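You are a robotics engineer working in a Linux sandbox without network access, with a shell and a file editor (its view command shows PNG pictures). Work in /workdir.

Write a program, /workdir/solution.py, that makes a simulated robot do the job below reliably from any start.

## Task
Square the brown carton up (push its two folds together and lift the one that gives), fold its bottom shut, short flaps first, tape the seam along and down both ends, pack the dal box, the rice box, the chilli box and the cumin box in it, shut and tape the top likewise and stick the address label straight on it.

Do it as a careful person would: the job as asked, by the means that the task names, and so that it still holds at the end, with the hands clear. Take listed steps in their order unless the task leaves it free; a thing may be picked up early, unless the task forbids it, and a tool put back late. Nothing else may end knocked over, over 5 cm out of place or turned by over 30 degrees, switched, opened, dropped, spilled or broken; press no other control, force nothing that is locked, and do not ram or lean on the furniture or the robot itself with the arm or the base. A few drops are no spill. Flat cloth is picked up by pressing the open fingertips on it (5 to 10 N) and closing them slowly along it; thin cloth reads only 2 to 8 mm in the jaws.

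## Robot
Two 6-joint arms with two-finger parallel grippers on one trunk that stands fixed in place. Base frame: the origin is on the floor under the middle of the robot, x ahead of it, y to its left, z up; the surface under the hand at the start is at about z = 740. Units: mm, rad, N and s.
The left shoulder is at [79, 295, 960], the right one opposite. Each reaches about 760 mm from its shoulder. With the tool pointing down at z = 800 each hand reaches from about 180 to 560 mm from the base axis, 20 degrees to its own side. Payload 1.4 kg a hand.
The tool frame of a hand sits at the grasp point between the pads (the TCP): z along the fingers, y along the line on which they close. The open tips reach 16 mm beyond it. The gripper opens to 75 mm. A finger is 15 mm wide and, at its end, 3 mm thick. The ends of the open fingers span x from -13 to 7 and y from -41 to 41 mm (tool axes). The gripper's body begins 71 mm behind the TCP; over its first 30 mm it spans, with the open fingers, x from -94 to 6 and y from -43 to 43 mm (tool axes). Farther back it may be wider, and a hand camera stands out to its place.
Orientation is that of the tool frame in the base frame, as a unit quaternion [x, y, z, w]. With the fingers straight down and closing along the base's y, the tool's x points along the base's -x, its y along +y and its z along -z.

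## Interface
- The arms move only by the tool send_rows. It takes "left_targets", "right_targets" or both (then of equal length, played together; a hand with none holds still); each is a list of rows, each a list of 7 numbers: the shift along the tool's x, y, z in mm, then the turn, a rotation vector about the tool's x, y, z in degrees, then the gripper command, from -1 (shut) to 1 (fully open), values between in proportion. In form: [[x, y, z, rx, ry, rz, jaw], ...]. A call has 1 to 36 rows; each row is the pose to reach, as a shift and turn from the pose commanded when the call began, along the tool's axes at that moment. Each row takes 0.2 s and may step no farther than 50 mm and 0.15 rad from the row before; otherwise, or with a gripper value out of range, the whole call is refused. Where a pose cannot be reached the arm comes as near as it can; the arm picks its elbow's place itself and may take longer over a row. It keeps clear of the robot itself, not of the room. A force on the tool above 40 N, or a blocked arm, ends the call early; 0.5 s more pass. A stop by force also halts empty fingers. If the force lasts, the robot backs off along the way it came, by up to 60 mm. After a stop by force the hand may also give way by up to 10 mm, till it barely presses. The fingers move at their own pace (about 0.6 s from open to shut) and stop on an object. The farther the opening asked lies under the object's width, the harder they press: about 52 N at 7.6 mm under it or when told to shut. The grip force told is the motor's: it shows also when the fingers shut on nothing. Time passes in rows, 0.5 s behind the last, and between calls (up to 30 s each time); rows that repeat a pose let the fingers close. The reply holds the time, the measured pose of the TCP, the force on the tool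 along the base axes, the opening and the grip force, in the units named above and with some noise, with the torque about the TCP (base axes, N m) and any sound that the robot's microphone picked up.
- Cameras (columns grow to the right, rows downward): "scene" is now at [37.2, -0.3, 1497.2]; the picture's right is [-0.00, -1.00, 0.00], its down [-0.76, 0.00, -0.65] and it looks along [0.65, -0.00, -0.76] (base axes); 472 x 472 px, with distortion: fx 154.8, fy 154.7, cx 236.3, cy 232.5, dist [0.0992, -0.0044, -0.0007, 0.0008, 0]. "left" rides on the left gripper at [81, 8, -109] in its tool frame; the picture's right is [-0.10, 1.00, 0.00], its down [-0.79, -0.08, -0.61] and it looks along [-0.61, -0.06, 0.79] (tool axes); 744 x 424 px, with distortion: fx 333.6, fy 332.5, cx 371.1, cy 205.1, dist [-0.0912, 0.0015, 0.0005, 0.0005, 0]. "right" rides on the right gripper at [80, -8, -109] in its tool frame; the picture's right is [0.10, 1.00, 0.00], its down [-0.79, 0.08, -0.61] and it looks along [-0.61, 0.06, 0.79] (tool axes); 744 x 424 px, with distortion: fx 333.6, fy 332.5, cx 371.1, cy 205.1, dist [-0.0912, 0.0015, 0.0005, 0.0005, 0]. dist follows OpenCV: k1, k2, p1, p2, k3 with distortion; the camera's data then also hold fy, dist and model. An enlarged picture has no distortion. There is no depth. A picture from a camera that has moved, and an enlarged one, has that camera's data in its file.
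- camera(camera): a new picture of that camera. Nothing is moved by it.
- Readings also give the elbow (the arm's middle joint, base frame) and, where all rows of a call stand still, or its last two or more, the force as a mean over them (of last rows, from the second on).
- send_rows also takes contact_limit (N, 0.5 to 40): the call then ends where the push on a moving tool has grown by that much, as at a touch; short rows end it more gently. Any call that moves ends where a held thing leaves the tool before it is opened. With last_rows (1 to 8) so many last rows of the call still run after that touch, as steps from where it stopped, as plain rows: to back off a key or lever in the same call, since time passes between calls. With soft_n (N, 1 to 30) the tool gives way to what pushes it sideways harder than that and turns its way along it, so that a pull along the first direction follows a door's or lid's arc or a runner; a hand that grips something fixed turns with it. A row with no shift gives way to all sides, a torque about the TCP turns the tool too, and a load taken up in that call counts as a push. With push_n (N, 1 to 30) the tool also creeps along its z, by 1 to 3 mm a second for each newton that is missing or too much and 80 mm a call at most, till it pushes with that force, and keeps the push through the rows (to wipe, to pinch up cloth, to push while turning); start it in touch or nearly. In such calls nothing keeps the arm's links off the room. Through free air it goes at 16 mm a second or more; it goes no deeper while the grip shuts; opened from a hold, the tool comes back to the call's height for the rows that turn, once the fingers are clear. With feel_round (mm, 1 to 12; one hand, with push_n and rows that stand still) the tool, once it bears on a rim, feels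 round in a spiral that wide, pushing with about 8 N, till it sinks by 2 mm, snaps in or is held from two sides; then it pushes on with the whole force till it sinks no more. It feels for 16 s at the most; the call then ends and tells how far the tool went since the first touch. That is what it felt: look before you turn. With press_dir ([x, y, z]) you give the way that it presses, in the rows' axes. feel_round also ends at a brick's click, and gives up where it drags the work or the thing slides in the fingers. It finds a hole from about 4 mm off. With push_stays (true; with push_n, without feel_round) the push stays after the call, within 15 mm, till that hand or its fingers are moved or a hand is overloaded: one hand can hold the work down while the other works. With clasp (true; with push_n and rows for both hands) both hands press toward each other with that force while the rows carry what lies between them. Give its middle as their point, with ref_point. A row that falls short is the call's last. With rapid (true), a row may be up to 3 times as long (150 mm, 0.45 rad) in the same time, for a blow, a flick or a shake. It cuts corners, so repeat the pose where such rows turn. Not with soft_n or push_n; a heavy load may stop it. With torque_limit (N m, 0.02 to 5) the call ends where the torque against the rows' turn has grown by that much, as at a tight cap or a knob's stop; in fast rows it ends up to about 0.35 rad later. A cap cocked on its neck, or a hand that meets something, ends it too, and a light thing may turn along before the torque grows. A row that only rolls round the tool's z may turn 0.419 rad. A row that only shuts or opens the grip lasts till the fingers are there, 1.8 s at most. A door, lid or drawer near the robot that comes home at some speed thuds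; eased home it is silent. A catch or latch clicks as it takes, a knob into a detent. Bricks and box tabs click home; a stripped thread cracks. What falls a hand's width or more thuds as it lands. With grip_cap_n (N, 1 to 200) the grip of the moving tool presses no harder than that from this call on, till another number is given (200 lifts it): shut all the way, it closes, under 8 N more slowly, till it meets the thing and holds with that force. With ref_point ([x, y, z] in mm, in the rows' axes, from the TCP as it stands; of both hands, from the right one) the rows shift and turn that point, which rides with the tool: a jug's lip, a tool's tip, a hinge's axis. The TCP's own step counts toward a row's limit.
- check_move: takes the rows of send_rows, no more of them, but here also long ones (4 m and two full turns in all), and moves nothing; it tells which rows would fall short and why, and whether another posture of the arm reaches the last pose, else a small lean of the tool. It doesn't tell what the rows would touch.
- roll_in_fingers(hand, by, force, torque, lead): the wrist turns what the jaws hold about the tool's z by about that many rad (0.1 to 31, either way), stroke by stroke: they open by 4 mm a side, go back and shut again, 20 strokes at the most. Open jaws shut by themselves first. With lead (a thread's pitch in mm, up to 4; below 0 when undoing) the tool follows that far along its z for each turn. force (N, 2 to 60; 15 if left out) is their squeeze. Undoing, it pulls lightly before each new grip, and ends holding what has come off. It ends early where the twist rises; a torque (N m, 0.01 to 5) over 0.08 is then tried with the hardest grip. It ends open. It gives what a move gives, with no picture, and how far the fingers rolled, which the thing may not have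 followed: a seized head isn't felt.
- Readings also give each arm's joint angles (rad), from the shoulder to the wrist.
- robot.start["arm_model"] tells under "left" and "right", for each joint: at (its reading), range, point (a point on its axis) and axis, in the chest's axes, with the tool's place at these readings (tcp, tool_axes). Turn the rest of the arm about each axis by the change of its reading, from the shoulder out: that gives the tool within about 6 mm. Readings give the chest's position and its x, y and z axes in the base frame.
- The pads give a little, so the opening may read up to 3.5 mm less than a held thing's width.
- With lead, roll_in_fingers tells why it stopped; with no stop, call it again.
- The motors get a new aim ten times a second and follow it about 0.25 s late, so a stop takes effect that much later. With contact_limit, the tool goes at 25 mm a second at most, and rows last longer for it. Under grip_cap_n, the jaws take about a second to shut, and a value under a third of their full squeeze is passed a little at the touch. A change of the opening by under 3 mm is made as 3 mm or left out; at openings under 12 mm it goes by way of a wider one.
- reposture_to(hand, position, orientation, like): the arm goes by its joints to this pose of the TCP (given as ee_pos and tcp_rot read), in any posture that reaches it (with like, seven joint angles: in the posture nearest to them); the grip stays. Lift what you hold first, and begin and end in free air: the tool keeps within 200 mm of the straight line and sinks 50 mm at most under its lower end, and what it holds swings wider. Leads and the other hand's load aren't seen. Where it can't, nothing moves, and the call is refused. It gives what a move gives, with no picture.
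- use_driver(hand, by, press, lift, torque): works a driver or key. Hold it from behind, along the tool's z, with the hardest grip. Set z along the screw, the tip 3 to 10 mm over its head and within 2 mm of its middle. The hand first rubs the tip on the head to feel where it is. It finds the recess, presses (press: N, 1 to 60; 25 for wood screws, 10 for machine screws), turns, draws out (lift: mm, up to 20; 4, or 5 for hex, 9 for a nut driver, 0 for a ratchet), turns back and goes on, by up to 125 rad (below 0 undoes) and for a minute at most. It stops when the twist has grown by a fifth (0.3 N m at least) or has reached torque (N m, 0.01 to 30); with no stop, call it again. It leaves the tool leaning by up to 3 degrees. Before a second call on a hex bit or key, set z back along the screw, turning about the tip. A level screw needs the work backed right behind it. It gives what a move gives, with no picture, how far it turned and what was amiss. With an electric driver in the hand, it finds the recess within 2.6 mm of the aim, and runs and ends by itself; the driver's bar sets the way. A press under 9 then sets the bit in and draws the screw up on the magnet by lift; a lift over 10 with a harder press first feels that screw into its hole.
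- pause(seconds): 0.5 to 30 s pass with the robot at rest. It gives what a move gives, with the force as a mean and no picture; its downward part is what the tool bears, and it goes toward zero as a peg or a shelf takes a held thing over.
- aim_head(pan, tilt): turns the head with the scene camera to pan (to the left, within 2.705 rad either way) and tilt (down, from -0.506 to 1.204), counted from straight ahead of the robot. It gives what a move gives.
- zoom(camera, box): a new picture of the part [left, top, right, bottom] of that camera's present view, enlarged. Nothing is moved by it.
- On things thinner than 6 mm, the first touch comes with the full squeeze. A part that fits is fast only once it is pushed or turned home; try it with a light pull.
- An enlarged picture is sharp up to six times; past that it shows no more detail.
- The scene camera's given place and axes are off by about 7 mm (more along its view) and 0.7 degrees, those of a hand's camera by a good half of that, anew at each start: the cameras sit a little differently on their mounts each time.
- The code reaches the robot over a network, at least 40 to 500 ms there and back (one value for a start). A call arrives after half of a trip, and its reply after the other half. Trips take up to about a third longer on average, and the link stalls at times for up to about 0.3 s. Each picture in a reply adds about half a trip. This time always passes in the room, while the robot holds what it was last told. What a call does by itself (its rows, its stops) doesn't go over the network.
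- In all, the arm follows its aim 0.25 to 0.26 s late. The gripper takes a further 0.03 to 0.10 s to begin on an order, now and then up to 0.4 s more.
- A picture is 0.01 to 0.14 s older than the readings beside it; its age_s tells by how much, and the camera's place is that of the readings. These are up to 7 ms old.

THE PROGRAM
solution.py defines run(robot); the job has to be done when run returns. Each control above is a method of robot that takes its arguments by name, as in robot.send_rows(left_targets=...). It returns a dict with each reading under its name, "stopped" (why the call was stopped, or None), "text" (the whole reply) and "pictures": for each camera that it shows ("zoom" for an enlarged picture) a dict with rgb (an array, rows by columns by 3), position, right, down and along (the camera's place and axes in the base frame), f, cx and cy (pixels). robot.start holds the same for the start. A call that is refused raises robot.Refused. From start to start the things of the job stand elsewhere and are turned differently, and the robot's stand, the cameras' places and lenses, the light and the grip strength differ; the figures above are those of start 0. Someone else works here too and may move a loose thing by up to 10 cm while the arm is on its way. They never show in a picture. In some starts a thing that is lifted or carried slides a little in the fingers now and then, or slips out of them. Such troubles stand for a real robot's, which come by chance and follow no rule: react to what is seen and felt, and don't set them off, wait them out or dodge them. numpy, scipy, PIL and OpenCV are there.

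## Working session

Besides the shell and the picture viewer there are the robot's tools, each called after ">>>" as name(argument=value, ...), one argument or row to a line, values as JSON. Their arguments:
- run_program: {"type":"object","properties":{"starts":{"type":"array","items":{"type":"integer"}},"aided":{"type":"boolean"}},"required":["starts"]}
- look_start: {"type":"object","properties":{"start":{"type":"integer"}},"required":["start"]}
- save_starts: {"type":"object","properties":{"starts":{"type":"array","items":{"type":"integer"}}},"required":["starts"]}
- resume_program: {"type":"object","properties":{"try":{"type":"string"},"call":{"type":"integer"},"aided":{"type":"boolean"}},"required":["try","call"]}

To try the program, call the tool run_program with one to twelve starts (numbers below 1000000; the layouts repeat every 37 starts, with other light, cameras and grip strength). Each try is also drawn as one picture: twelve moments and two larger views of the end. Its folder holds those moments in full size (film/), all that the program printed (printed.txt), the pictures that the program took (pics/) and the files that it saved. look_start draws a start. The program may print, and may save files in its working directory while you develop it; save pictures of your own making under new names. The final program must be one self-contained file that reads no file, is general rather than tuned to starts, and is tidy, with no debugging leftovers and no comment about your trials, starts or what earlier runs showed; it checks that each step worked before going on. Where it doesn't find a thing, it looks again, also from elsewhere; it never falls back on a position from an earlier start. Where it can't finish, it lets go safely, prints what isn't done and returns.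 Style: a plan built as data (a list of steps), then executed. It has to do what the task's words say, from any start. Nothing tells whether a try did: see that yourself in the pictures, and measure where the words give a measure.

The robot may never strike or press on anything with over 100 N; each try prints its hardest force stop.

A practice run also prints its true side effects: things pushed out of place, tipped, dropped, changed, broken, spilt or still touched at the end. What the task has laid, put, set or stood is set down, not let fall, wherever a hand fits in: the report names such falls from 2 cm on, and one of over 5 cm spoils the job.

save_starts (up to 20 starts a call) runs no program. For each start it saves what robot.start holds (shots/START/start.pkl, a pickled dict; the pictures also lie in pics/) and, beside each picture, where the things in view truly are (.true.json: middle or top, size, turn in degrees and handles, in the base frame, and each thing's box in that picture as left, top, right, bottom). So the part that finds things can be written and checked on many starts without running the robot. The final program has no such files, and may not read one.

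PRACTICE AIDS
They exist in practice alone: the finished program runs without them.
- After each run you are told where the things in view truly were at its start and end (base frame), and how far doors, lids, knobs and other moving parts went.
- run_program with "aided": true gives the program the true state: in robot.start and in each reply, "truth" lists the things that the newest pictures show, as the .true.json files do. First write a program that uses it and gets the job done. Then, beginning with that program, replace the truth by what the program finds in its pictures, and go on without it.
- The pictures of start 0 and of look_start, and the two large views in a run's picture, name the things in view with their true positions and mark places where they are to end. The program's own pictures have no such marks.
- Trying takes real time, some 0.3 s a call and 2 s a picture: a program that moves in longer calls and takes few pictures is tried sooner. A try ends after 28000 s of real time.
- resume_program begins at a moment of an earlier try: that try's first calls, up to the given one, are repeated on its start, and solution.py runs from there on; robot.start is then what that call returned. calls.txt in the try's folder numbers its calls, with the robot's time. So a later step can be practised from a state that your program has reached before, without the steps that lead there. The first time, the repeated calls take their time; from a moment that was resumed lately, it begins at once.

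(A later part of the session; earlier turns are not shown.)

>>> run_program(
  starts=[24,7],
  aided=true,
)

```text
start 24: the program ran to its end; ended at 285 s after 119 calls; force stops 0; side effects: kit carton left is still touched; kit gun is still touched; kit carton left bottom is still touched; picture: runs/058_start24/film.png
truly, at the start (base frame, mm): dal box middle [260.0, 369.0, 773.0], turned 92.0 degrees; brown carton inside top [417.0, 160.0, 828.0], turned -80.0 degrees; rice box middle [361.0, 415.0, 773.0], turned -115.0 degrees; chilli box middle [504.0, 368.0, 770.0], turned -142.0 degrees; cumin box middle [663.0, 381.0, 770.0], turned -92.0 degrees; address label middle [637.0, -240.0, 815.0], turned -106.0 degrees; brown carton back bottom flap middle [397.0, -15.0, 752.0], turned to 0.0 degrees (shut 90.0, open 0.0); brown carton left bottom flap middle [367.0, 187.0, 749.0], turned to 0.0 degrees (shut 90.0, open 0.0); brown carton front bottom flap middle [369.0, 152.0, 742.0], turned to 0.0 degrees (shut 90.0, open 0.0); brown carton back wall middle [490.0, 0.0, 752.0], turned to 178.0 degrees (shut 90.0, open 0.0); brown carton left wall middle [455.0, 202.0, 749.0], turned to 2.0 degrees (shut 90.0, open 0.0); brown carton left top flap middle [544.0, 217.0, 749.0], turned to 0.0 degrees (shut 90.0, open 0.0); brown carton back top flap middle [582.0, 16.0, 752.0], turned to 0.0 degrees (shut 90.0, open 0.0); brown carton front top flap middle [554.0, 183.0, 742.0], turned to 0.0 degrees (shut 90.0, open 0.0); red tape gun middle [393.0, -345.0, 769.0], turned 4.0 degrees
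truly, at the end (base frame, mm): brown carton middle [275.0, 290.0, 876.0], turned -103.0 degrees; dal box middle [273.0, 483.0, 773.0], turned 89.0 degrees; rice box middle [394.0, 489.0, 773.0], turned 180.0 degrees; chilli box middle [441.0, 568.0, 770.0], turned 179.0 degrees; cumin box middle [663.0, 381.0, 770.0], turned -92.0 degrees; address label middle [637.0, -240.0, 815.0], turned -106.0 degrees; brown carton left bottom flap middle [379.0, 356.0, 893.0], turned to 135.2 degrees (shut 90.0, open 0.0); red tape gun middle [127.0, 194.0, 969.0], turned 98.0 degrees; brown carton back wall middle [443.0, 244.0, 876.0], turned to 92.2 degrees (shut 90.0, open 0.0); brown carton left wall middle [387.0, 386.0, 876.0], turned to 87.8 degrees (shut 90.0, open 0.0); brown carton back top flap middle [443.0, 244.0, 783.0], turned to 0.0 degrees (shut 90.0, open 0.0); brown carton right bottom flap middle [342.0, 190.0, 922.0], turned to 91.8 degrees (shut 90.0, open 0.0); brown carton front bottom flap middle [304.0, 283.0, 959.0], turned to 43.3 degrees (shut 90.0, open 0.0); brown carton front top flap middle [276.0, 290.0, 783.0], turned to 1.0 degrees (shut 90.0, open 0.0); brown carton left top flap middle [387.0, 386.0, 787.0], turned to -0.0 degrees (shut 90.0, open 0.0); brown carton back bottom flap middle [443.0, 244.0, 970.0], turned to -0.6 degrees (shut 90.0, open 0.0)
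truly, parts that move: brown carton back bottom flap turns from 90 (shut) to 0 (open) degrees: 0 at the start, -1.5 to 2.4 on the way, -0.6 at the end; brown carton left bottom flap turns from 90 (shut) to 0 (open) degrees: 0 at the start, 0 to 149.7 on the way, 135.2 at the end; brown carton front bottom flap turns from 90 (shut) to 0 (open) degrees: 0 at the start, -1.5 to 81.7 on the way, 43.3 at the end; brown carton back wall turns from 90 (shut) to 0 (open) degrees: 178 at the start, 45 to 178 on the way, 92.2 at the end; brown carton left wall turns from 90 (shut) to 0 (open) degrees: 2 at the start, 2 to 135 on the way, 87.8 at the end; brown carton left top flap turns from 90 (shut) to 0 (open) degrees: 0 at the start, 0 to 0 on the way, -0 at the end; brown carton back top flap turns from 90 (shut) to 0 (open) degrees: 0 at the start, -0.9 to 1.5 on the way, 0 at the end; brown carton front top flap turns from 90 (shut) to 0 (open) degrees: 0 at the start, 0 to 1.3 on the way, 1 at the end

start 7: the program ran to its end; ended at 315 s after 137 calls; force stops 0; side effects: kit gun is still touched; kit carton back is still touched; kit carton left bottom is still touched; kit carton back bottom is still touched; kit carton front bottom is still touched; picture: runs/058_start7/film.png
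truly, at the start (base frame, mm): dal box middle [325.0, 212.0, 773.0], turned 136.0 degrees; brown carton inside top [411.0, -1.0, 828.0], turned -85.0 degrees; rice box middle [560.0, 304.0, 773.0], turned 102.0 degrees; chilli box middle [635.0, 34.0, 770.0], turned -93.0 degrees; cumin box middle [468.0, 210.0, 770.0], turned 0.0 degrees; address label middle [659.0, -411.0, 815.0], turned -89.0 degrees; brown carton back bottom flap middle [378.0, -175.0, 752.0], turned to 0.0 degrees (shut 90.0, open 0.0); brown carton front bottom flap middle [362.0, -6.0, 742.0], turned to 0.0 degrees (shut 90.0, open 0.0); brown carton back wall middle [471.0, -166.0, 752.0], turned to 178.0 degrees (shut 90.0, open 0.0); brown carton left bottom flap middle [362.0, 30.0, 749.0], turned to 0.0 degrees (shut 90.0, open 0.0); brown carton left wall middle [452.0, 38.0, 749.0], turned to 2.0 degrees (shut 90.0, open 0.0); brown carton back top flap middle [565.0, -157.0, 752.0], turned to 0.0 degrees (shut 90.0, open 0.0); brown carton front top flap middle [549.0, 12.0, 742.0], turned to 0.0 degrees (shut 90.0, open 0.0); brown carton left top flap middle [541.0, 47.0, 749.0], turned to 0.0 degrees (shut 90.0, open 0.0); red tape gun middle [436.0, -494.0, 769.0], turned 12.0 degrees
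truly, at the end (base frame, mm): brown carton middle [226.0, 254.0, 876.0], turned -121.0 degrees; dal box middle [322.0, 421.0, 773.0], turned -179.0 degrees; brown carton inside top [301.0, 209.0, 921.0], turned -121.0 degrees; rice box middle [637.0, 303.0, 773.0], turned -88.0 degrees; chilli box middle [614.0, 426.0, 770.0], turned -180.0 degrees; cumin box middle [461.0, 444.0, 770.0], turned 2.0 degrees; address label middle [659.0, -411.0, 815.0], turned -89.0 degrees; brown carton back wall middle [378.0, 169.0, 876.0], turned to 88.4 degrees (shut 90.0, open 0.0); brown carton left bottom flap middle [344.0, 279.0, 912.0], turned to 104.8 degrees (shut 90.0, open 0.0); brown carton back bottom flap middle [390.0, 162.0, 968.0], turned to -18.3 degrees (shut 90.0, open 0.0); red tape gun middle [62.0, 77.0, 962.0], turned 168.0 degrees; brown carton front bottom flap middle [263.0, 231.0, 927.0], turned to 90.3 degrees (shut 90.0, open 0.0); brown carton left wall middle [364.0, 316.0, 876.0], turned to 91.5 degrees (shut 90.0, open 0.0); brown carton right bottom flap middle [261.0, 144.0, 922.0], turned to 91.8 degrees (shut 90.0, open 0.0); brown carton back top flap middle [383.0, 166.0, 782.0], turned to -7.8 degrees (shut 90.0, open 0.0); brown carton right wall middle [240.0, 106.0, 876.0], turned to 91.5 degrees (shut 90.0, open 0.0)
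truly, parts that move: brown carton back bottom flap turns from 90 (shut) to 0 (open) degrees: 0 at the start, -18.3 to 9 on the way, -18.3 at the end; brown carton front bottom flap turns from 90 (shut) to 0 (open) degrees: 0 at the start, -1.5 to 90.5 on the way, 90.3 at the end; brown carton back wall turns from 90 (shut) to 0 (open) degrees: 178 at the start, 45 to 178 on the way, 88.4 at the end; brown carton left bottom flap turns from 90 (shut) to 0 (open) degrees: 0 at the start, 0 to 149.8 on the way, 104.8 at the end; brown carton left wall turns from 90 (shut) to 0 (open) degrees: 2 at the start, 2 to 135 on the way, 91.5 at the end; brown carton back top flap turns from 90 (shut) to 0 (open) degrees: 0 at the start, -7.8 to 7.2 on the way, -7.8 at the end; brown carton front top flap turns from 90 (shut) to 0 (open) degrees: 0 at the start, 0 to 0.5 on the way, 0.5 at the end; brown carton left top flap turns from 90 (shut) to 0 (open) degrees: 0 at the start, 0 to 0 on the way, 0 at the end
```

```bash
cd /workdir; cat > dev/lg.sh <<'E'
#!/bin/bash
# lg.sh [pattern] : log of the last run's tries
cd /workdir; n=$(ls runs | tail -1 | cut -c1-3)
for d in runs/${n}_start${2:-*}; do echo "#### $d"; grep -v -e '^  ## [0-9]* heard: [rip, ]*$' $d/dbg.txt | grep -E "${1:-.}" | sed 's/  */ /g; s/\[ /[/g; s/,None//; s/\.0\b//g; s/\. / /g; s/\.\]/]/g' | cut -c1-200; done
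E
chmod +x dev/lg.sh; dev/lg.sh
```

```text
#### runs/058_start24
== 0 find the things call 0 t=0
 carton flat [461 168 100] guess None
 gun [393, -345, 769] 4 0 guess None
== spot [448 41 93] flat [447 66 93] park [372 -432 39]
== 1 make room call 5 t=8
== 2 lay the flat carton ready call 39 t=77
 carton flat [448 76 94] guess [447 66 93]
== 3 square the carton up call 61 t=125
prised t=138 l tip[442 194 742] e[15 26 -5] F[-1 8 3] g0 | r tip[462 -199 805] e[10 -34 -17] F[0 -8 1] g0 i:([404,74,828],-87) lw:21.6
bent t=150 l tip[428 332 898] e[-3 -3 -2] F[0 0 -1] g0 | r tip[445 65 870] e[5 13 26] F[-2 -2 5] g0 i:([406,59,828],-85) lw:135
== 4 lay the tape gun ready call 72 t=160
== 5 stand the carton bottom up call 74 t=161
 carton tube [451 65 95] guess [449 61 94]
 !! reach left 8 10 [424 180 840] [-7 42 141 -53 3 -105] 0.6 ['run:1117', 'stand_up:806', 'roll_over:793']
clasped t=172 l tip[437 182 834] e[11 19 -6] F[0 7 -4] g0 | r tip[461 -55 836] e[20 -22 -4] F[2 -9 0] g50 i:([405,53,830],-85) lw:92.6
rolled t=180 l tip[438 158 922] e[9 15 -4] F[0 8 0] g0 | r tip[456 -79 921] e[15 -18 -4] F[0 -9 0] g50 i:([435,57,964],-82) lw:77.2
down t=183 l tip[438 158 880] e[10 15 4] F[-1 6 3] g0 | r tip[457 -79 875] e[17 -18 0] F[1 -7 0] g50 i:([436,58,921],-82) lw:76.4
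== 6 fold the short flaps of the bottom call 87 t=194
 carton stand [436 58 98] guess [448 41 93]
short t=217 l tip[423 151 875] e[9 -19 9] F[0 -3 2] g0 | r tip[450 -25 885] e[2 32 19] F[-1 6 4] g0 i:([446,65,921],-86) lw:87.2 lbf:149.7 rbf:151.5
== 7 fold the long flaps of the bottom call 94 t=228
 carton bottom ajar [445 62 94] guess [436 58 98]
long 65 t=245 l tip[418 80 958] e[9 -8 25] F[-1 0 5] g0 | r tip[462 40 936] e[5 -1 5] F[2 0 2] g0 C:([293,97,876],-107,90) rbf:92.3 fbf:46.5 bbf:2.4
long 90 t=248 l tip[410 93 904] e[18 -7 22] F[1 -2 4] g0 | r tip[441 23 868] e[-1 -1 -2] F[1 0 0] g0 i:([343,97,921],-110) lw:87.7 lbf:97.4 fbf:79.4
 carton bottom [343 97 70] guess [445 62 94]
 !! reach left 8 10 [335 173 914] [0 21 109 76 30 -117] 0.5 ['run:1033', 'run:1117', 'fold_long:849']
held t=264 l tip[352 157 896] e[2 -2 5] F[0 0 1] g60 i:([321,191,921],-122) lbf:101.9 fbf:43.4
== 8 tape one end and half the seam of the bottom call 109 t=265
 carton bottom [321 191 58] guess [343 97 70]
 !! reach left 1 4 [362 227 878] [-5 33 97 82 40 -118] -0.2 ['run:1117', 'tape_half:879', 'roll_tape:893']
 !! reach right 29 30 [57 192 999] [101 44 44 87 137 117] 0.5 ['tape_half:879', 'roll_tape:894', 'swing:232']
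 ## 285 right hand out of reach, approached as far as the arm can: row 30 (row
^^^^^
 File "solution.py", line 989, in send
 try: _send(self, rows, options)
 ~~~~~^^^^^^^^^^^^^^^^^^^^^
 File "solution.py", line 222, in send
 raise (Slipped if 'left the tool' in why else Trouble)('a move ended early: ' + why)
<run_path>.Trouble: a move ended early: out of reach
#### runs/058_start7
== 0 find the things call 0 t=0
 carton flat [455 3 95] guess None
 gun [436, -494, 769] 12 0 guess None
== spot [448 41 93] flat [447 66 93] park [371 -517 -117]
== 1 make room call 5 t=6
 dal [365, 255, 773] 138 0 guess [325 212 -44]
== 2 lay the flat carton ready call 58 t=126
 carton flat [449 53 94] guess [447 66 93]
== 3 square the carton up call 67 t=144
prised t=156 l tip[444 173 740] e[14 26 -5] F[-2 9 3] g0 | r tip[462 -224 803] e[9 -37 -19] F[1 -9 0] g0 i:([406,56,833],-87) lw:15
bent t=168 l tip[431 313 899] e[0 0 -1] F[0 0 -1] g0 | r tip[447 42 870] e[6 13 25] F[-1 -1 5] g0 i:([420,38,828],-88) lw:135
== 4 lay the tape gun ready call 78 t=176
== 5 stand the carton bottom up call 92 t=201
 carton tube [464 41 92] guess [450 38 94]
clasped t=211 l tip[457 157 835] e[13 19 -5] F[-1 6 -3] g0 | r tip[469 -78 837] e[19 -21 -3] F[1 -9 0] g50 i:([418,35,829],-87)
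rolled t=218 l tip[435 156 920] e[7 13 -5] F[-2 4 -2] g0 | r tip[455 -77 922] e[15 -16 -3] F[0 -6 -1] g50 i:([438,61,966],-81) lw:75.6
down t=220 l tip[436 156 877] e[8 13 1] F[-1 5 1] g0 | r tip[456 -77 875] e[16 -16 0] F[0 -6 1] g50 i:([439,61,921],-81) lw:75.4
== 6 fold the short flaps of the bottom call 105 t=230
 carton stand [439 61 99] guess [448 41 93]
short t=253 l tip[424 151 875] e[9 -22 9] F[-1 -4 3] g0 | r tip[455 -17 887] e[2 36 21] F[0 5 5] g0 i:([446,70,921],-83) lw:87 lbf:149.8 rbf:150.6
== 7 fold the long flaps of the bottom call 112 t=263
 carton bottom ajar [446 66 96] guess [439 61 99]
long 65 t=278 l tip[414 84 950] e[5 -8 18] F[1 -1 3] g0 | r tip[468 46 941] e[9 0 9] F[1 1 1] g0 i:([379,63,921],-106) fbf:65.4 bbf:9
long 90 t=282 l tip[408 93 907] e[17 -9 26] F[0 0 5] g0 | r tip[445 28 867] e[1 0 -3] F[0 0 -1] g0 i:([361,83,921],-110) lbf:101.3 bbf:8.7
 carton bottom [361 83 70] guess [446 66 96]
held t=295 l tip[368 135 915] e[1 -10 26] F[-2 2 10] g60 i:([314,152,921],-120) lbf:95.8 bbf:-8.1 btf:7.1
== 8 tape one end and half the seam of the bottom call 127 t=296
 carton bottom [314 152 60] guess [361 83 70]
 !! reach left 3 4 [341 236 875] [-6 35 96 87 44 -117] 0.5 ['run:1117', 'tape_half:879', 'roll_tape:893']
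 !! reach right 28 29 [58 108 995] [104 29 69 87 136 117] 0.5 ['tape_half:879', 'roll_tape:894', 'swing:232']
 ## 315 right hand out of reach, approached as far as the arm can: row 28 (row
^^^^^
 File "solution.py", line 989, in send
 try: _send(self, rows, options)
 ~~~~~^^^^^^^^^^^^^^^^^^^^^
 File "solution.py", line 222, in send
 raise (Slipped if 'left the tool' in why else Trouble)('a move ended early: ' + why)
<run_path>.Trouble: a move ended early: out of reach
```

```bash
cd /workdir; ls; wc -l src/*
```

```text
dev
pics
runs
shots
solution.py
src
src_bak1
start0
tools_list.py
v
  158 src/a_geom.py
   86 src/b_rig.py
   47 src/ba_view.py
   56 src/bb_table.py
  159 src/d_poses.py
  454 src/e_job.py
  960 total
```

```bash
cd /workdir; cat src/a_geom.py src/b_rig.py
```

```text
"""Squares up a flat carton, tapes its bottom, packs four boxes, tapes the top and labels it."""
from collections import namedtuple

import cv2
import numpy as np
from scipy import ndimage
from scipy.optimize import least_squares, minimize
from scipy.spatial.transform import Rotation

# ---------------------------------------------------------------- geometry (mm, N; angles in degrees)

X, Y, Z = np.eye(3)
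TABLE = 740.0
SIDE = {'left': 1, 'right': -1}
HANDS = tuple(SIDE)


def unit(v):
    return np.asarray(v, float) / np.linalg.norm(v)


def sin(a):
    return np.sin(np.radians(a))


def cos(a):
    return np.cos(np.radians(a))


def wrap(a, period=360):
    return (a + period / 2) % period - period / 2


def rot(axis, a):
    return Rotation.from_rotvec(unit(axis) * a, degrees=True).as_matrix()


def heading(a, dip=0):
    """Unit vector that points to the compass angle a and dips under the horizontal."""
    return np.array([cos(a) * cos(dip), sin(a) * cos(dip), -sin(dip)])


def bearing(v):
    return np.degrees(np.arctan2(v[1], v[0]))


def tool(z, x=-Z):
    """Tool axes with the fingers along z and the camera's side as near to x as can be."""
    z = unit(z)
    y = unit(np.cross(z, x))
    return np.column_stack([np.cross(y, z), y, z])


class Place(namedtuple('Place', 'x y yaw')):
    """A thing's place on the table; e runs along it, f across it."""

    @property
    def e(self):
        return heading(self.yaw)

    @property
    def f(self):
        return heading(self.yaw - 90)

    def at(self, s=0, t=0, z=0):
        return np.array([self.x, self.y, z]) + s * self.e + t * self.f

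    def moved(self, s=0, t=0, turn=0):
        return Place(*self.at(s, t)[:2], self.yaw + turn)

    def toward(self, other, part):
        return Place(*(np.array(self) + part * (np.array(other) - np.array(self))))

    def distance(self, other):
        return np.hypot(self.x - other.x, self.y - other.y)

    def local(self, points):
        d = np.asarray(points, float)[..., :2] - self[:2]
        return np.stack([d @ self.e[:2], d @ self.f[:2]], -1)


# ---------------------------------------------------------------- the arms' model

LOW = np.degrees([-2.583, -1.535, 0.035, -1.535, 0.035, -2.059])
HIGH = np.degrees([3.019, 2.059, 3.054, 1.535, 3.106, 2.059])
UPPER, FORE, KINK, LINK = 264.0, 252.25, 13.76, 73.9
WRIST_TO_TCP = np.array([44.0, 0, 166.5])
FINGERTIP = np.array([-3.0, 0, 16])
STIFFNESS = np.array([80, 80, 80, 10, 10, 10]) * 1000.0  # N mm per rad


def arm_base(hand):
    return np.array([60.0, 300 * SIDE[hand], 960])


def chain(hand, q):
    """TCP, tool axes and the (point, axis) of each joint."""
    s, base = SIDE[hand], arm_base(hand)
    plane = rot(Z, -s * q[0])
    along = lambda a: plane @ [sin(a), 0, cos(a)]
    pitch = q[1] + q[2] + q[3]
    shoulder = base + plane @ [20, 0, 0]
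    elbow = shoulder + UPPER * along(q[1])
    fore = elbow + FORE * along(q[1] + q[2] - KINK)
    wrist = fore + LINK * along(pitch)
    link = plane @ rot(Y, pitch)
    R = link @ rot(X, -s * (q[4] - 90)) @ rot(Z, -s * q[5])
    joints = [(base, -s * Z), (shoulder, plane[:, 1]), (elbow, plane[:, 1]), (fore, plane[:, 1]),
              (wrist, -s * link[:, 0]), (wrist, -s * R[:, 2])]
    return wrist + R @ WRIST_TO_TCP, R, joints


def solve(hand, p, R):
    """Joint angles for a pose, and the margin to the nearest limit (below 0: out of reach)."""
    s = SIDE[hand]
    wrist = p - R @ WRIST_TO_TCP - arm_base(hand)
    M = rot(Z, bearing(wrist)).T @ R
    pitch = wrap(np.degrees(np.arctan2(M[0, 2], M[2, 2])) - 135) + 135
    bend = -np.degrees(np.arcsin(np.clip(M[1, 2], -1, 1)))
    roll = bearing(((rot(Y, pitch) @ rot(X, bend)).T @ M)[:, 0])
    r, z = np.hypot(*wrist[:2]) - 20 - LINK * sin(pitch), wrist[2] - LINK * cos(pitch)
    span = np.hypot(r, z)
    elbow = np.degrees(np.arccos(np.clip((span ** 2 - UPPER ** 2 - FORE ** 2) / (2 * UPPER * FORE), -1, 1)))
    lift = np.degrees(np.arctan2(r, z) - np.arctan2(FORE * sin(elbow), UPPER + FORE * cos(elbow)))
    q = np.array([-s * bearing(wrist), lift, elbow + KINK, pitch - lift - elbow - KINK, 90 - s * bend, -s * roll])
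    return q, min((q - LOW).min(), (HIGH - q).min(), (UPPER + FORE - span) / 2)


Goal = namedtuple('Goal', 'p R gap', defaults=[None])


def loaded(hand, p, R, loads, gap=None):
    """The command that keeps the soft arm at (p, R) while it exerts the (force, point) loads."""
    q, margin = solve(hand, p, R)
    p0, R0, joints = chain(hand, q)
    torque = np.array([sum(np.cross(at - point, force) @ axis for force, at in loads) for point, axis in joints])
    p1, R1, _ = chain(hand, np.clip(q + np.degrees(torque / STIFFNESS), LOW + 0.5, HIGH - 0.5))
    return Goal(p1, R1, gap)


def touch(hand, tip, R, force=(0, 0, 0), gap=None):
    """Goal that puts the fingertips at tip, pushing with that force."""
    return loaded(hand, tip - R @ FINGERTIP, R, [(np.asarray(force, float), tip)], gap)


class Trouble(Exception):
    """A step did not work."""


class Slipped(Trouble):
    """What a hand carried has left its fingers."""


# ---------------------------------------------------------------- the things

END, HALF, HEIGHT, FLAP = 122, 87, 105, 86  # the carton: half its length, half its width, its walls, its flaps
FACE = {'bottom': TABLE + HEIGHT + FLAP - 2, 'top': TABLE + HEIGHT}  # height of the side that is being shut
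BOXES = {'dal': (100, 50, 66), 'rice': (100, 50, 66), 'chilli': (85, 45, 60), 'cumin': (85, 45, 60)}
# ---------------------------------------------------------------- moving

REST = {h: Goal(np.array([270.0, 560 * s, 1040]), tool(heading(50 * s, 50))) for h, s in SIDE.items()}


class Rig:
    """Both arms, moved through goals in the base frame."""

    def __init__(self, robot):
        self.robot = robot
        self.state = robot.start
        self.aim = {h: Goal(*self.pose(h), min(75, self.gap(h) + 0.5)) for h in HANDS}
        self.heard = ''

    def pose(self, hand):
        return np.array(self.state[hand + '_ee_pos']), Rotation.from_quat(self.state[hand + '_tcp_rot']).as_matrix()

    def tip(self, hand):
        p, R = self.pose(hand)
        return p + R @ FINGERTIP

    def gap(self, hand):
        return self.state[hand + '_finger_gap']

    def call(self, name, **arguments):
        self.state = {**self.state, **getattr(self.robot, name)(**arguments)}
        self.heard += ''.join(line for line in self.state['text'].splitlines() if line.startswith('heard'))
        return self.state

    def pause(self, seconds):
        self.call('pause', seconds=seconds)

    def move(self, *stops, step=45, turn=8, hold=0, **options):
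        """Goes in straight lines through the stops, each a dict of goals by hand."""
        now = {h: self.aim[h] for h in HANDS if any(h in stop for stop in stops)}
        rows = []
        for stop in stops:
            stop = {h: stop.get(h, now[h]) for h in now}
            stop = {h: g if g.gap is not None else g._replace(gap=now[h].gap) for h, g in stop.items()}
            spin = {h: Rotation.from_matrix(now[h].R.T @ stop[h].R).as_rotvec() for h in now}
            n = max(max(np.linalg.norm(stop[h].p - now[h].p) / step, np.degrees(np.linalg.norm(spin[h])) / turn) for h in now)
            n = max(1, int(np.ceil(n - 1e-6)))
            for k in np.arange(1, n + 1) / n:
                rows.append({h: Goal(now[h].p + k * (stop[h].p - now[h].p),
                                     now[h].R @ Rotation.from_rotvec(k * spin[h]).as_matrix(), stop[h].gap) for h in now})
            now = stop
        rows += rows[-1:] * hold
        for first in range(0, len(rows), 36):
            self.send(rows[first:first + 36], options)

    def send(self, rows, options):
        targets = {}
        for h in rows[0]:
            p, R, _ = self.aim[h]
            targets[h + '_targets'] = [[*map(float, R.T @ (row[h].p - p)),
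                                        *map(float, Rotation.from_matrix(R.T @ row[h].R).as_rotvec(degrees=True)),
                                        float(np.clip(row[h].gap / 37.5 - 1, -1, 1))] for row in rows]
        reply = self.call('send_rows', **targets, **options)
        self.aim.update(rows[-1])
        if reply['stopped'] or 'out of reach' in reply['text']:
            for h in rows[0]:
                self.aim[h] = Goal(*self.pose(h), self.aim[h].gap)
            why = reply['stopped'] or 'out of reach'
            raise (Slipped if 'left the tool' in why else Trouble)('a move ended early: ' + why)

    def arc(self, goals):
        """Stops that lead to the goals by turning the joints evenly."""
        ends = {h: (solve(h, *self.aim[h][:2])[0], solve(h, *g[:2])[0]) for h, g in goals.items()}
        n = 1 + int(max(np.abs(b - a).max() for a, b in ends.values()) / 7)
        return [{h: Goal(*chain(h, a + (b - a) * k / n)[:2], goals[h].gap) for h, (a, b) in ends.items()}
                for k in range(1, n + 1)]

    def swing(self, goals, *stops, **options):
        self.move(*self.arc(goals), *stops, **options)

    def shifted(self, by, hands=HANDS, gap=None):
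        """Goals that lie by that much from where the hands are now."""
        return {h: Goal(self.pose(h)[0] + by, self.pose(h)[1], gap) for h in hands}

    def jaws(self, hand, gap, hold=3, **options):
        self.move({hand: self.aim[hand]._replace(gap=gap)}, hold=hold, **options)

    def rest(self, *hands):
        self.swing({h: REST[h] for h in hands or HANDS})
```

```bash
cd /workdir; cat src/ba_view.py src/bb_table.py src/d_poses.py
```

```text
# ---------------------------------------------------------------- pictures

CELL = 5.0
GRID = np.stack(np.meshgrid(np.arange(100, 1000, CELL), np.arange(-900, 900, CELL), [TABLE], indexing='ij'), -1)[:, :, 0]


class View:
    """A picture with its camera, corrected by a turn and a shift."""

    def __init__(self, picture, fix=np.zeros(6)):
        self.picture = picture
        self.position = picture['position'] + fix[3:]
        self.axes = Rotation.from_rotvec(fix[:3], degrees=True).as_matrix() @ np.column_stack(
            [picture['right'], picture['down'], picture['along']])

    def project(self, points):
        c, d = self.picture, (points - self.position) @ self.axes
        x = d[..., :2] / np.maximum(d[..., 2:], 1)
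        r2, k = (x * x).sum(-1, keepdims=True), c.get('dist', (0, 0))
        return c['f'] * x * (1 + k[0] * r2 + k[1] * r2 * r2) + [c['cx'], c['cy']]

    def sample(self, image, points):
        """What the image, which is in register with the picture, shows at the points."""
        at = self.project(points).astype(np.float32)
        rows = at.reshape(-1, at.shape[-2], 2)
        return cv2.remap(np.float32(image), rows, None, cv2.INTER_LINEAR).reshape(at.shape[:-1] + image.shape[2:])


def tint(rgb):
    """Log brightness, redness against blue and greenness; only the first changes in a shadow."""
    r, g, b = np.moveaxis(np.log(np.float32(rgb) + 4), -1, 0)
    return np.stack([(r + g + b) / 3, r - b, g - (r + b) / 2], -1)


def largest(mask, near=None):
    labels, n = ndimage.label(mask)
    counts = np.bincount((labels if near is None else labels[near]).ravel(), minlength=n + 2)
    return labels == 1 + np.argmax(counts[1:])


def hull(mask):
    out = np.zeros(mask.shape, np.uint8)
    if mask.any():
        cv2.fillConvexPoly(out, cv2.convexHull(cv2.findNonZero(np.uint8(mask))), 1)
    return out > 0


# ---------------------------------------------------------------- room on the table

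def patch(s0, s1, t0, t1):
    """Points (s, t) that cover a rectangle."""
    return np.stack(np.meshgrid(*(np.linspace(a, b, 2 + int((b - a) / 25)) for a, b in ((s0, s1), (t0, t1)))), -1).reshape(-1, 2)


def cells(place, shape):
    xy = np.array(place[:2]) + shape @ [place.e[:2], place.f[:2]]
    return tuple(np.clip(np.rint((xy - GRID[0, 0, :2]) / CELL).astype(int), 0, np.array(GRID.shape[:2]) - 1).T)


def covered(place, shape):
    mask = np.zeros(GRID.shape[:2], bool)
    mask[cells(place, shape)] = True
    return hull(mask)


class Room:
    """How far each point of the table's plane is from what a mask marks."""

    def __init__(self, taken):
        self.free = CELL * (ndimage.distance_transform_edt(~taken) - ndimage.distance_transform_edt(taken))

    def lack(self, place, shape, margin):
        """By how much the shape comes nearer than the margin."""
        return max(0, margin - self.free[cells(place, shape)].min())


def table_map(view):
    """The table top, and the leaflet and label feeder on it, as masks on the grid."""
    colour = cv2.GaussianBlur(tint(view.sample(view.picture['rgb'], GRID)), (0, 0), 1)
    middle = colour[40:110, 80:280].reshape(-1, 3)
    middle = middle[(np.hypot(middle[:, 1], middle[:, 2]) < 0.25) & (middle[:, 0] > np.median(middle[:, 0]) - 0.4)]
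    light, red, green = np.moveaxis(colour - np.median(middle, 0), -1, 0)
    near = (GRID[..., 0] > 200) & (GRID[..., 0] < 830)
    labels, _ = ndimage.label(ndimage.binary_opening(
        near & (abs(red) < 0.06) & (abs(green) < 0.05) & (light > -0.7) & (light < 0.3), iterations=3))
    top = hull((labels > 0) & (np.bincount(labels.ravel())[labels] > 1500))
    plain = ndimage.binary_erosion(top, iterations=6) & (abs(red) < 0.25) & (abs(green) < 0.1)
    return top, ndimage.binary_opening(ndimage.binary_closing(plain & ((light > 0.2) | (light < -0.9)), iterations=2), iterations=4)


GUN_SHAPE = patch(-153, 153, -62, 62)
GUN_ZONE = patch(-153, 153, -50, 62)
FLAT_SHAPE = patch(-290, 120, -136, 136)
PRISING_ZONE = patch(-415, 285, -140, 95)
WORK_ZONE = np.vstack([patch(-380, 380, -145, 100), patch(-150, 150, -175, 175)])
POINT = np.zeros((1, 2))


def box_shape(name):
    length, width, _ = BOXES[name]
    return patch(-length / 2, length / 2, -width / 2, width / 2)


# ---------------------------------------------------------------- how the hands meet the things

ROLLER, ROLLER_RADIUS = np.array([196.0, 33, -6]), 12  # in the tool's axes, with the gun held for taping
ROLLER_SIDE, ROLLER_SAG = 31, 8
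GUN_MIDDLE, GUN_WEIGHT = np.array([60.0, 0, -6]), 3.8


def eased(hand, p, R, point=(0, 0, 0)):
    """Goal with the point of the tool at p, tilted outward as far as the wrist needs."""
    across = heading(bearing(p - arm_base(hand)) - 90)
    goals = [Goal(p - tilted @ point, tilted) for tilted in (rot(across, a) @ R for a in range(0, 70, 3))]
    return next((g for g in goals if solve(hand, g.p, g.R)[1] > 3), goals[0])


def margin(goals):
    return min(solve(h, g.p, g.R)[1] for h, g in goals.items())


def tilt(goals):
    return max(np.degrees(np.arccos(-g.R[2, 2] * 0.9999)) for g in goals.values())


def on_gun(place, taping, lift=0, held=False, gap=None):
    """The right hand on the handle of the lying gun; for taping its camera faces the roller."""
    R = tool(-Z, place.e if taping else -place.e)
    p, R, _ = eased('right', place.at(-55 if taping else -80, 17, 763 + lift), R)
    return {'right': loaded('right', p, R, [(held * GUN_WEIGHT * Z, place.at(5, 17, p[2]))], gap)}


def rolling(c, s, t, z, force=(0, 0, 0), lean=3):
    """The gun upright, with its roller at (s, t, z) of the carton c."""
    R = tool(c.f, -heading(c.yaw, -90 + lean))
    at = c.at(s, t, z)
    p = at - R @ ROLLER
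    return {'right': loaded('right', p, R, [(GUN_WEIGHT * Z, p + R @ GUN_MIDDLE), (np.array(force), at)])}


def holding(c, z, down, back=0, gap=60, s=45, t=0):
    """The left fingers flat on both long flaps."""
    R = tool(heading(c.yaw + 189, 20))
    tip = c.at(s, t, z + 2)
    return {'left': loaded('left', tip - R @ [7, 0, 16], R, [(-down * Z - back * c.e, tip)], gap)}


def squeezing(c, line, z, force=0, out=0):
    """Both fingertips on opposite walls, on the line through the middle with that bearing."""
    along = np.abs(c.local(c.at() + heading(line)))
    radius = 1 / max(along / [END, HALF]) + out
    goals = {}
    for h, s in SIDE.items():
        tip = c.at(0, 0, z) + s * radius * heading(line)
        arm = bearing(tip - arm_base(h))
        aim = arm + np.clip(wrap(line + 90 + 90 * s - arm), -50, 50)
        goals[h] = touch(h, tip, tool(heading(aim, np.interp(z, [810, 890], [43, 30]))), -s * force * heading(line), 0)
    return goals


def clasping(c, z, roll, force=0, out=0, weight=0.5):
    """The carton on a spit: the shut left fingers as a pivot, the open right ones to drive it."""
    goals = {}
    for h, s in SIDE.items():
        tip = c.at(s * (END + out), 0, z)
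        for slant in np.arange(0.1, 0.6, 0.01):
            axis = unit(-s * c.e + slant * c.f - 0.08 * Z)
            R = rot(axis, -s * roll) @ tool(axis, c.f)
            if solve(h, tip - R @ FINGERTIP, R)[1] > 5:
                break
        goals[h] = touch(h, tip, R, -s * force * c.e + weight * Z * (force > 0), 0 if s > 0 else 50)
    return goals


def on_short_flaps(c, z, angle, off=0, force=0, hands=HANDS, t=0):
    """A fingertip on the outside of each short flap, which is folded by that angle."""
    goals = {}
    for h in hands:
        s = SIDE[h]
        up, outside = cos(angle) * Z - s * sin(angle) * c.e, sin(angle) * Z + s * cos(angle) * c.e
        R = tool(heading(c.yaw + 90 + 107 * s, np.interp(angle, [0, 60, 90, 150], [12, 15, 25, 65])))
        goals[h] = touch(h, c.at(118 * s, t, z) + 60 * up + (6 + off) * outside, R, -force * outside, 0)
    return goals


def on_near_flap(c, z, angle, off=0, force=0):
    """The left fingertips on the outside of the near long flap."""
    up, outside = cos(angle) * Z + sin(angle) * c.f, sin(angle) * Z - cos(angle) * c.f
    R = tool(heading(c.yaw + np.interp(angle, [0, 60, 90], [220, 208, 195]), np.interp(angle, [0, 60, 90], [15, 27, 25])))
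    tip = c.at(np.interp(angle, [20, 90], [0, 20]), -83, z) + 62 * up + (8 + off) * outside
    return {'left': touch('left', tip, R, -force * outside, 0)}


def on_far_flap(c, z, angle, off=0, force=0, back=0):
    """The flat of the right fingers behind the far long flap, slanting toward it as far as the wrist allows."""
    up, outside = cos(angle) * Z - sin(angle) * c.f, sin(angle) * Z + cos(angle) * c.f
    tip = c.at(-back - np.interp(angle, [30, 60], [0, 20]), 83, z) + 65 * up + (11 + off) * outside
    for slant in np.arange(0.22, -0.4, -0.02):
        R = tool(c.e - slant * outside + 0.15 * sin(angle) * c.f - 0.05 * Z, -outside)
        if solve('right', tip - R @ FINGERTIP, R)[1] > 4:
            break
    return {'right': touch('right', tip, R, -force * outside, 0)}


def bridging(c, z, lift=0, force=0, back=0):
    """The back edge of the right fingers, level, across both short flaps."""
    R = tool(heading(c.yaw + 10 - back / 10, 53 - lift / 12 - back / 12), Z)
    p = c.at(55 - back, 11, z + lift + back / 10) - R @ [-6, 0, 16]
    return {'right': loaded('right', p, R, [(-force * Z, c.at(0, 20, z))], 0)}


def prising(c, angle, floor, force=0, out=0):
    """A fingertip on each fold of the flat carton, the right one raised with its wall by that angle."""
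    give = np.interp(angle, [15, 100], [0, 10])
    tips = {'left': c.at(121 - give + out, 0, floor['left'] + np.interp(angle, [40, 80], [0, 8])),
            'right': c.at(-120 - give - 170 * cos(angle) - out, 0, floor['right'] + 170 * sin(angle))}
    push = force * unit(tips['left'] - tips['right'])
    down = np.interp(angle, [30, 50], [3, 0]) * (force > 0)
    return {'left': touch('left', tips['left'], leaning(c, -np.interp(angle, [15, 80], [40, 50])), -push * [1, 1, 0] - down * Z, 0),
            'right': touch('right', tips['right'], leaning(c, np.interp(angle, [2, 60], [35, 50])), push, 0)}


def leaning(c, angle):
    return tool(sin(angle) * c.e + cos(angle) * heading(c.yaw - 90, 75), -c.f)


def overbending(c, angle, radius=168, force=0):
    """The right fingertip on the raised fold, past the upright."""
    tip = c.at(-130 - radius * cos(angle), 0, TABLE + 4 + radius * sin(angle))
    return {'right': touch('right', tip, leaning(c, np.interp(angle, [101, 135], [50, 25])), -force * Z, 0)}


BOX_SQUEEZE = 18
Grip = namedtuple('Grip', 'turn shift lean')
SLOTS = {'dal': (52, 28, -19, 12), 'rice': (52, -27, -19, 12), 'chilli': (-56, 29, 22, -16), 'cumin': (-56, -29, 22, -16)}


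def on_box(place, name, grip, lift=0, gap=None):
    """The left fingers across a box, shifted and leaning along it."""
    along = heading(place.yaw + grip.turn)
    R = tool(sin(grip.lean) * along - cos(grip.lean) * Z, along)
    half = BOXES[name][2] / 2
    middle = R.T @ (-grip.shift * along - (half - 13) * Z)
    return {'left': eased('left', place.at(z=TABLE + half + lift), R, middle)._replace(gap=gap)}


def on_label(place, s, z, gap=None, dip=20):
    """The right fingers above and below the label's end, their tips at s along it."""
    return {'right': touch('right', place.at(s, 0, z), tool(heading(place.yaw, dip), -place.f), gap=gap)}


def pressing(hand, tip, force=0):
    """A shut fingertip from above."""
    return {hand: touch(hand, tip, tool(heading(bearing(tip - arm_base(hand)), 55)), -force * Z, 0)}


def awkward(place, name, grip):
    """How badly the left hand reaches the box with that grip: its tilt, or more where it can't."""
    goals = on_box(place, name, grip)
    return tilt(goals) + 5 * max(0, 3 - margin(goals)) + 5 * max(0, 3 - margin(on_box(place, name, grip, 130)))
```

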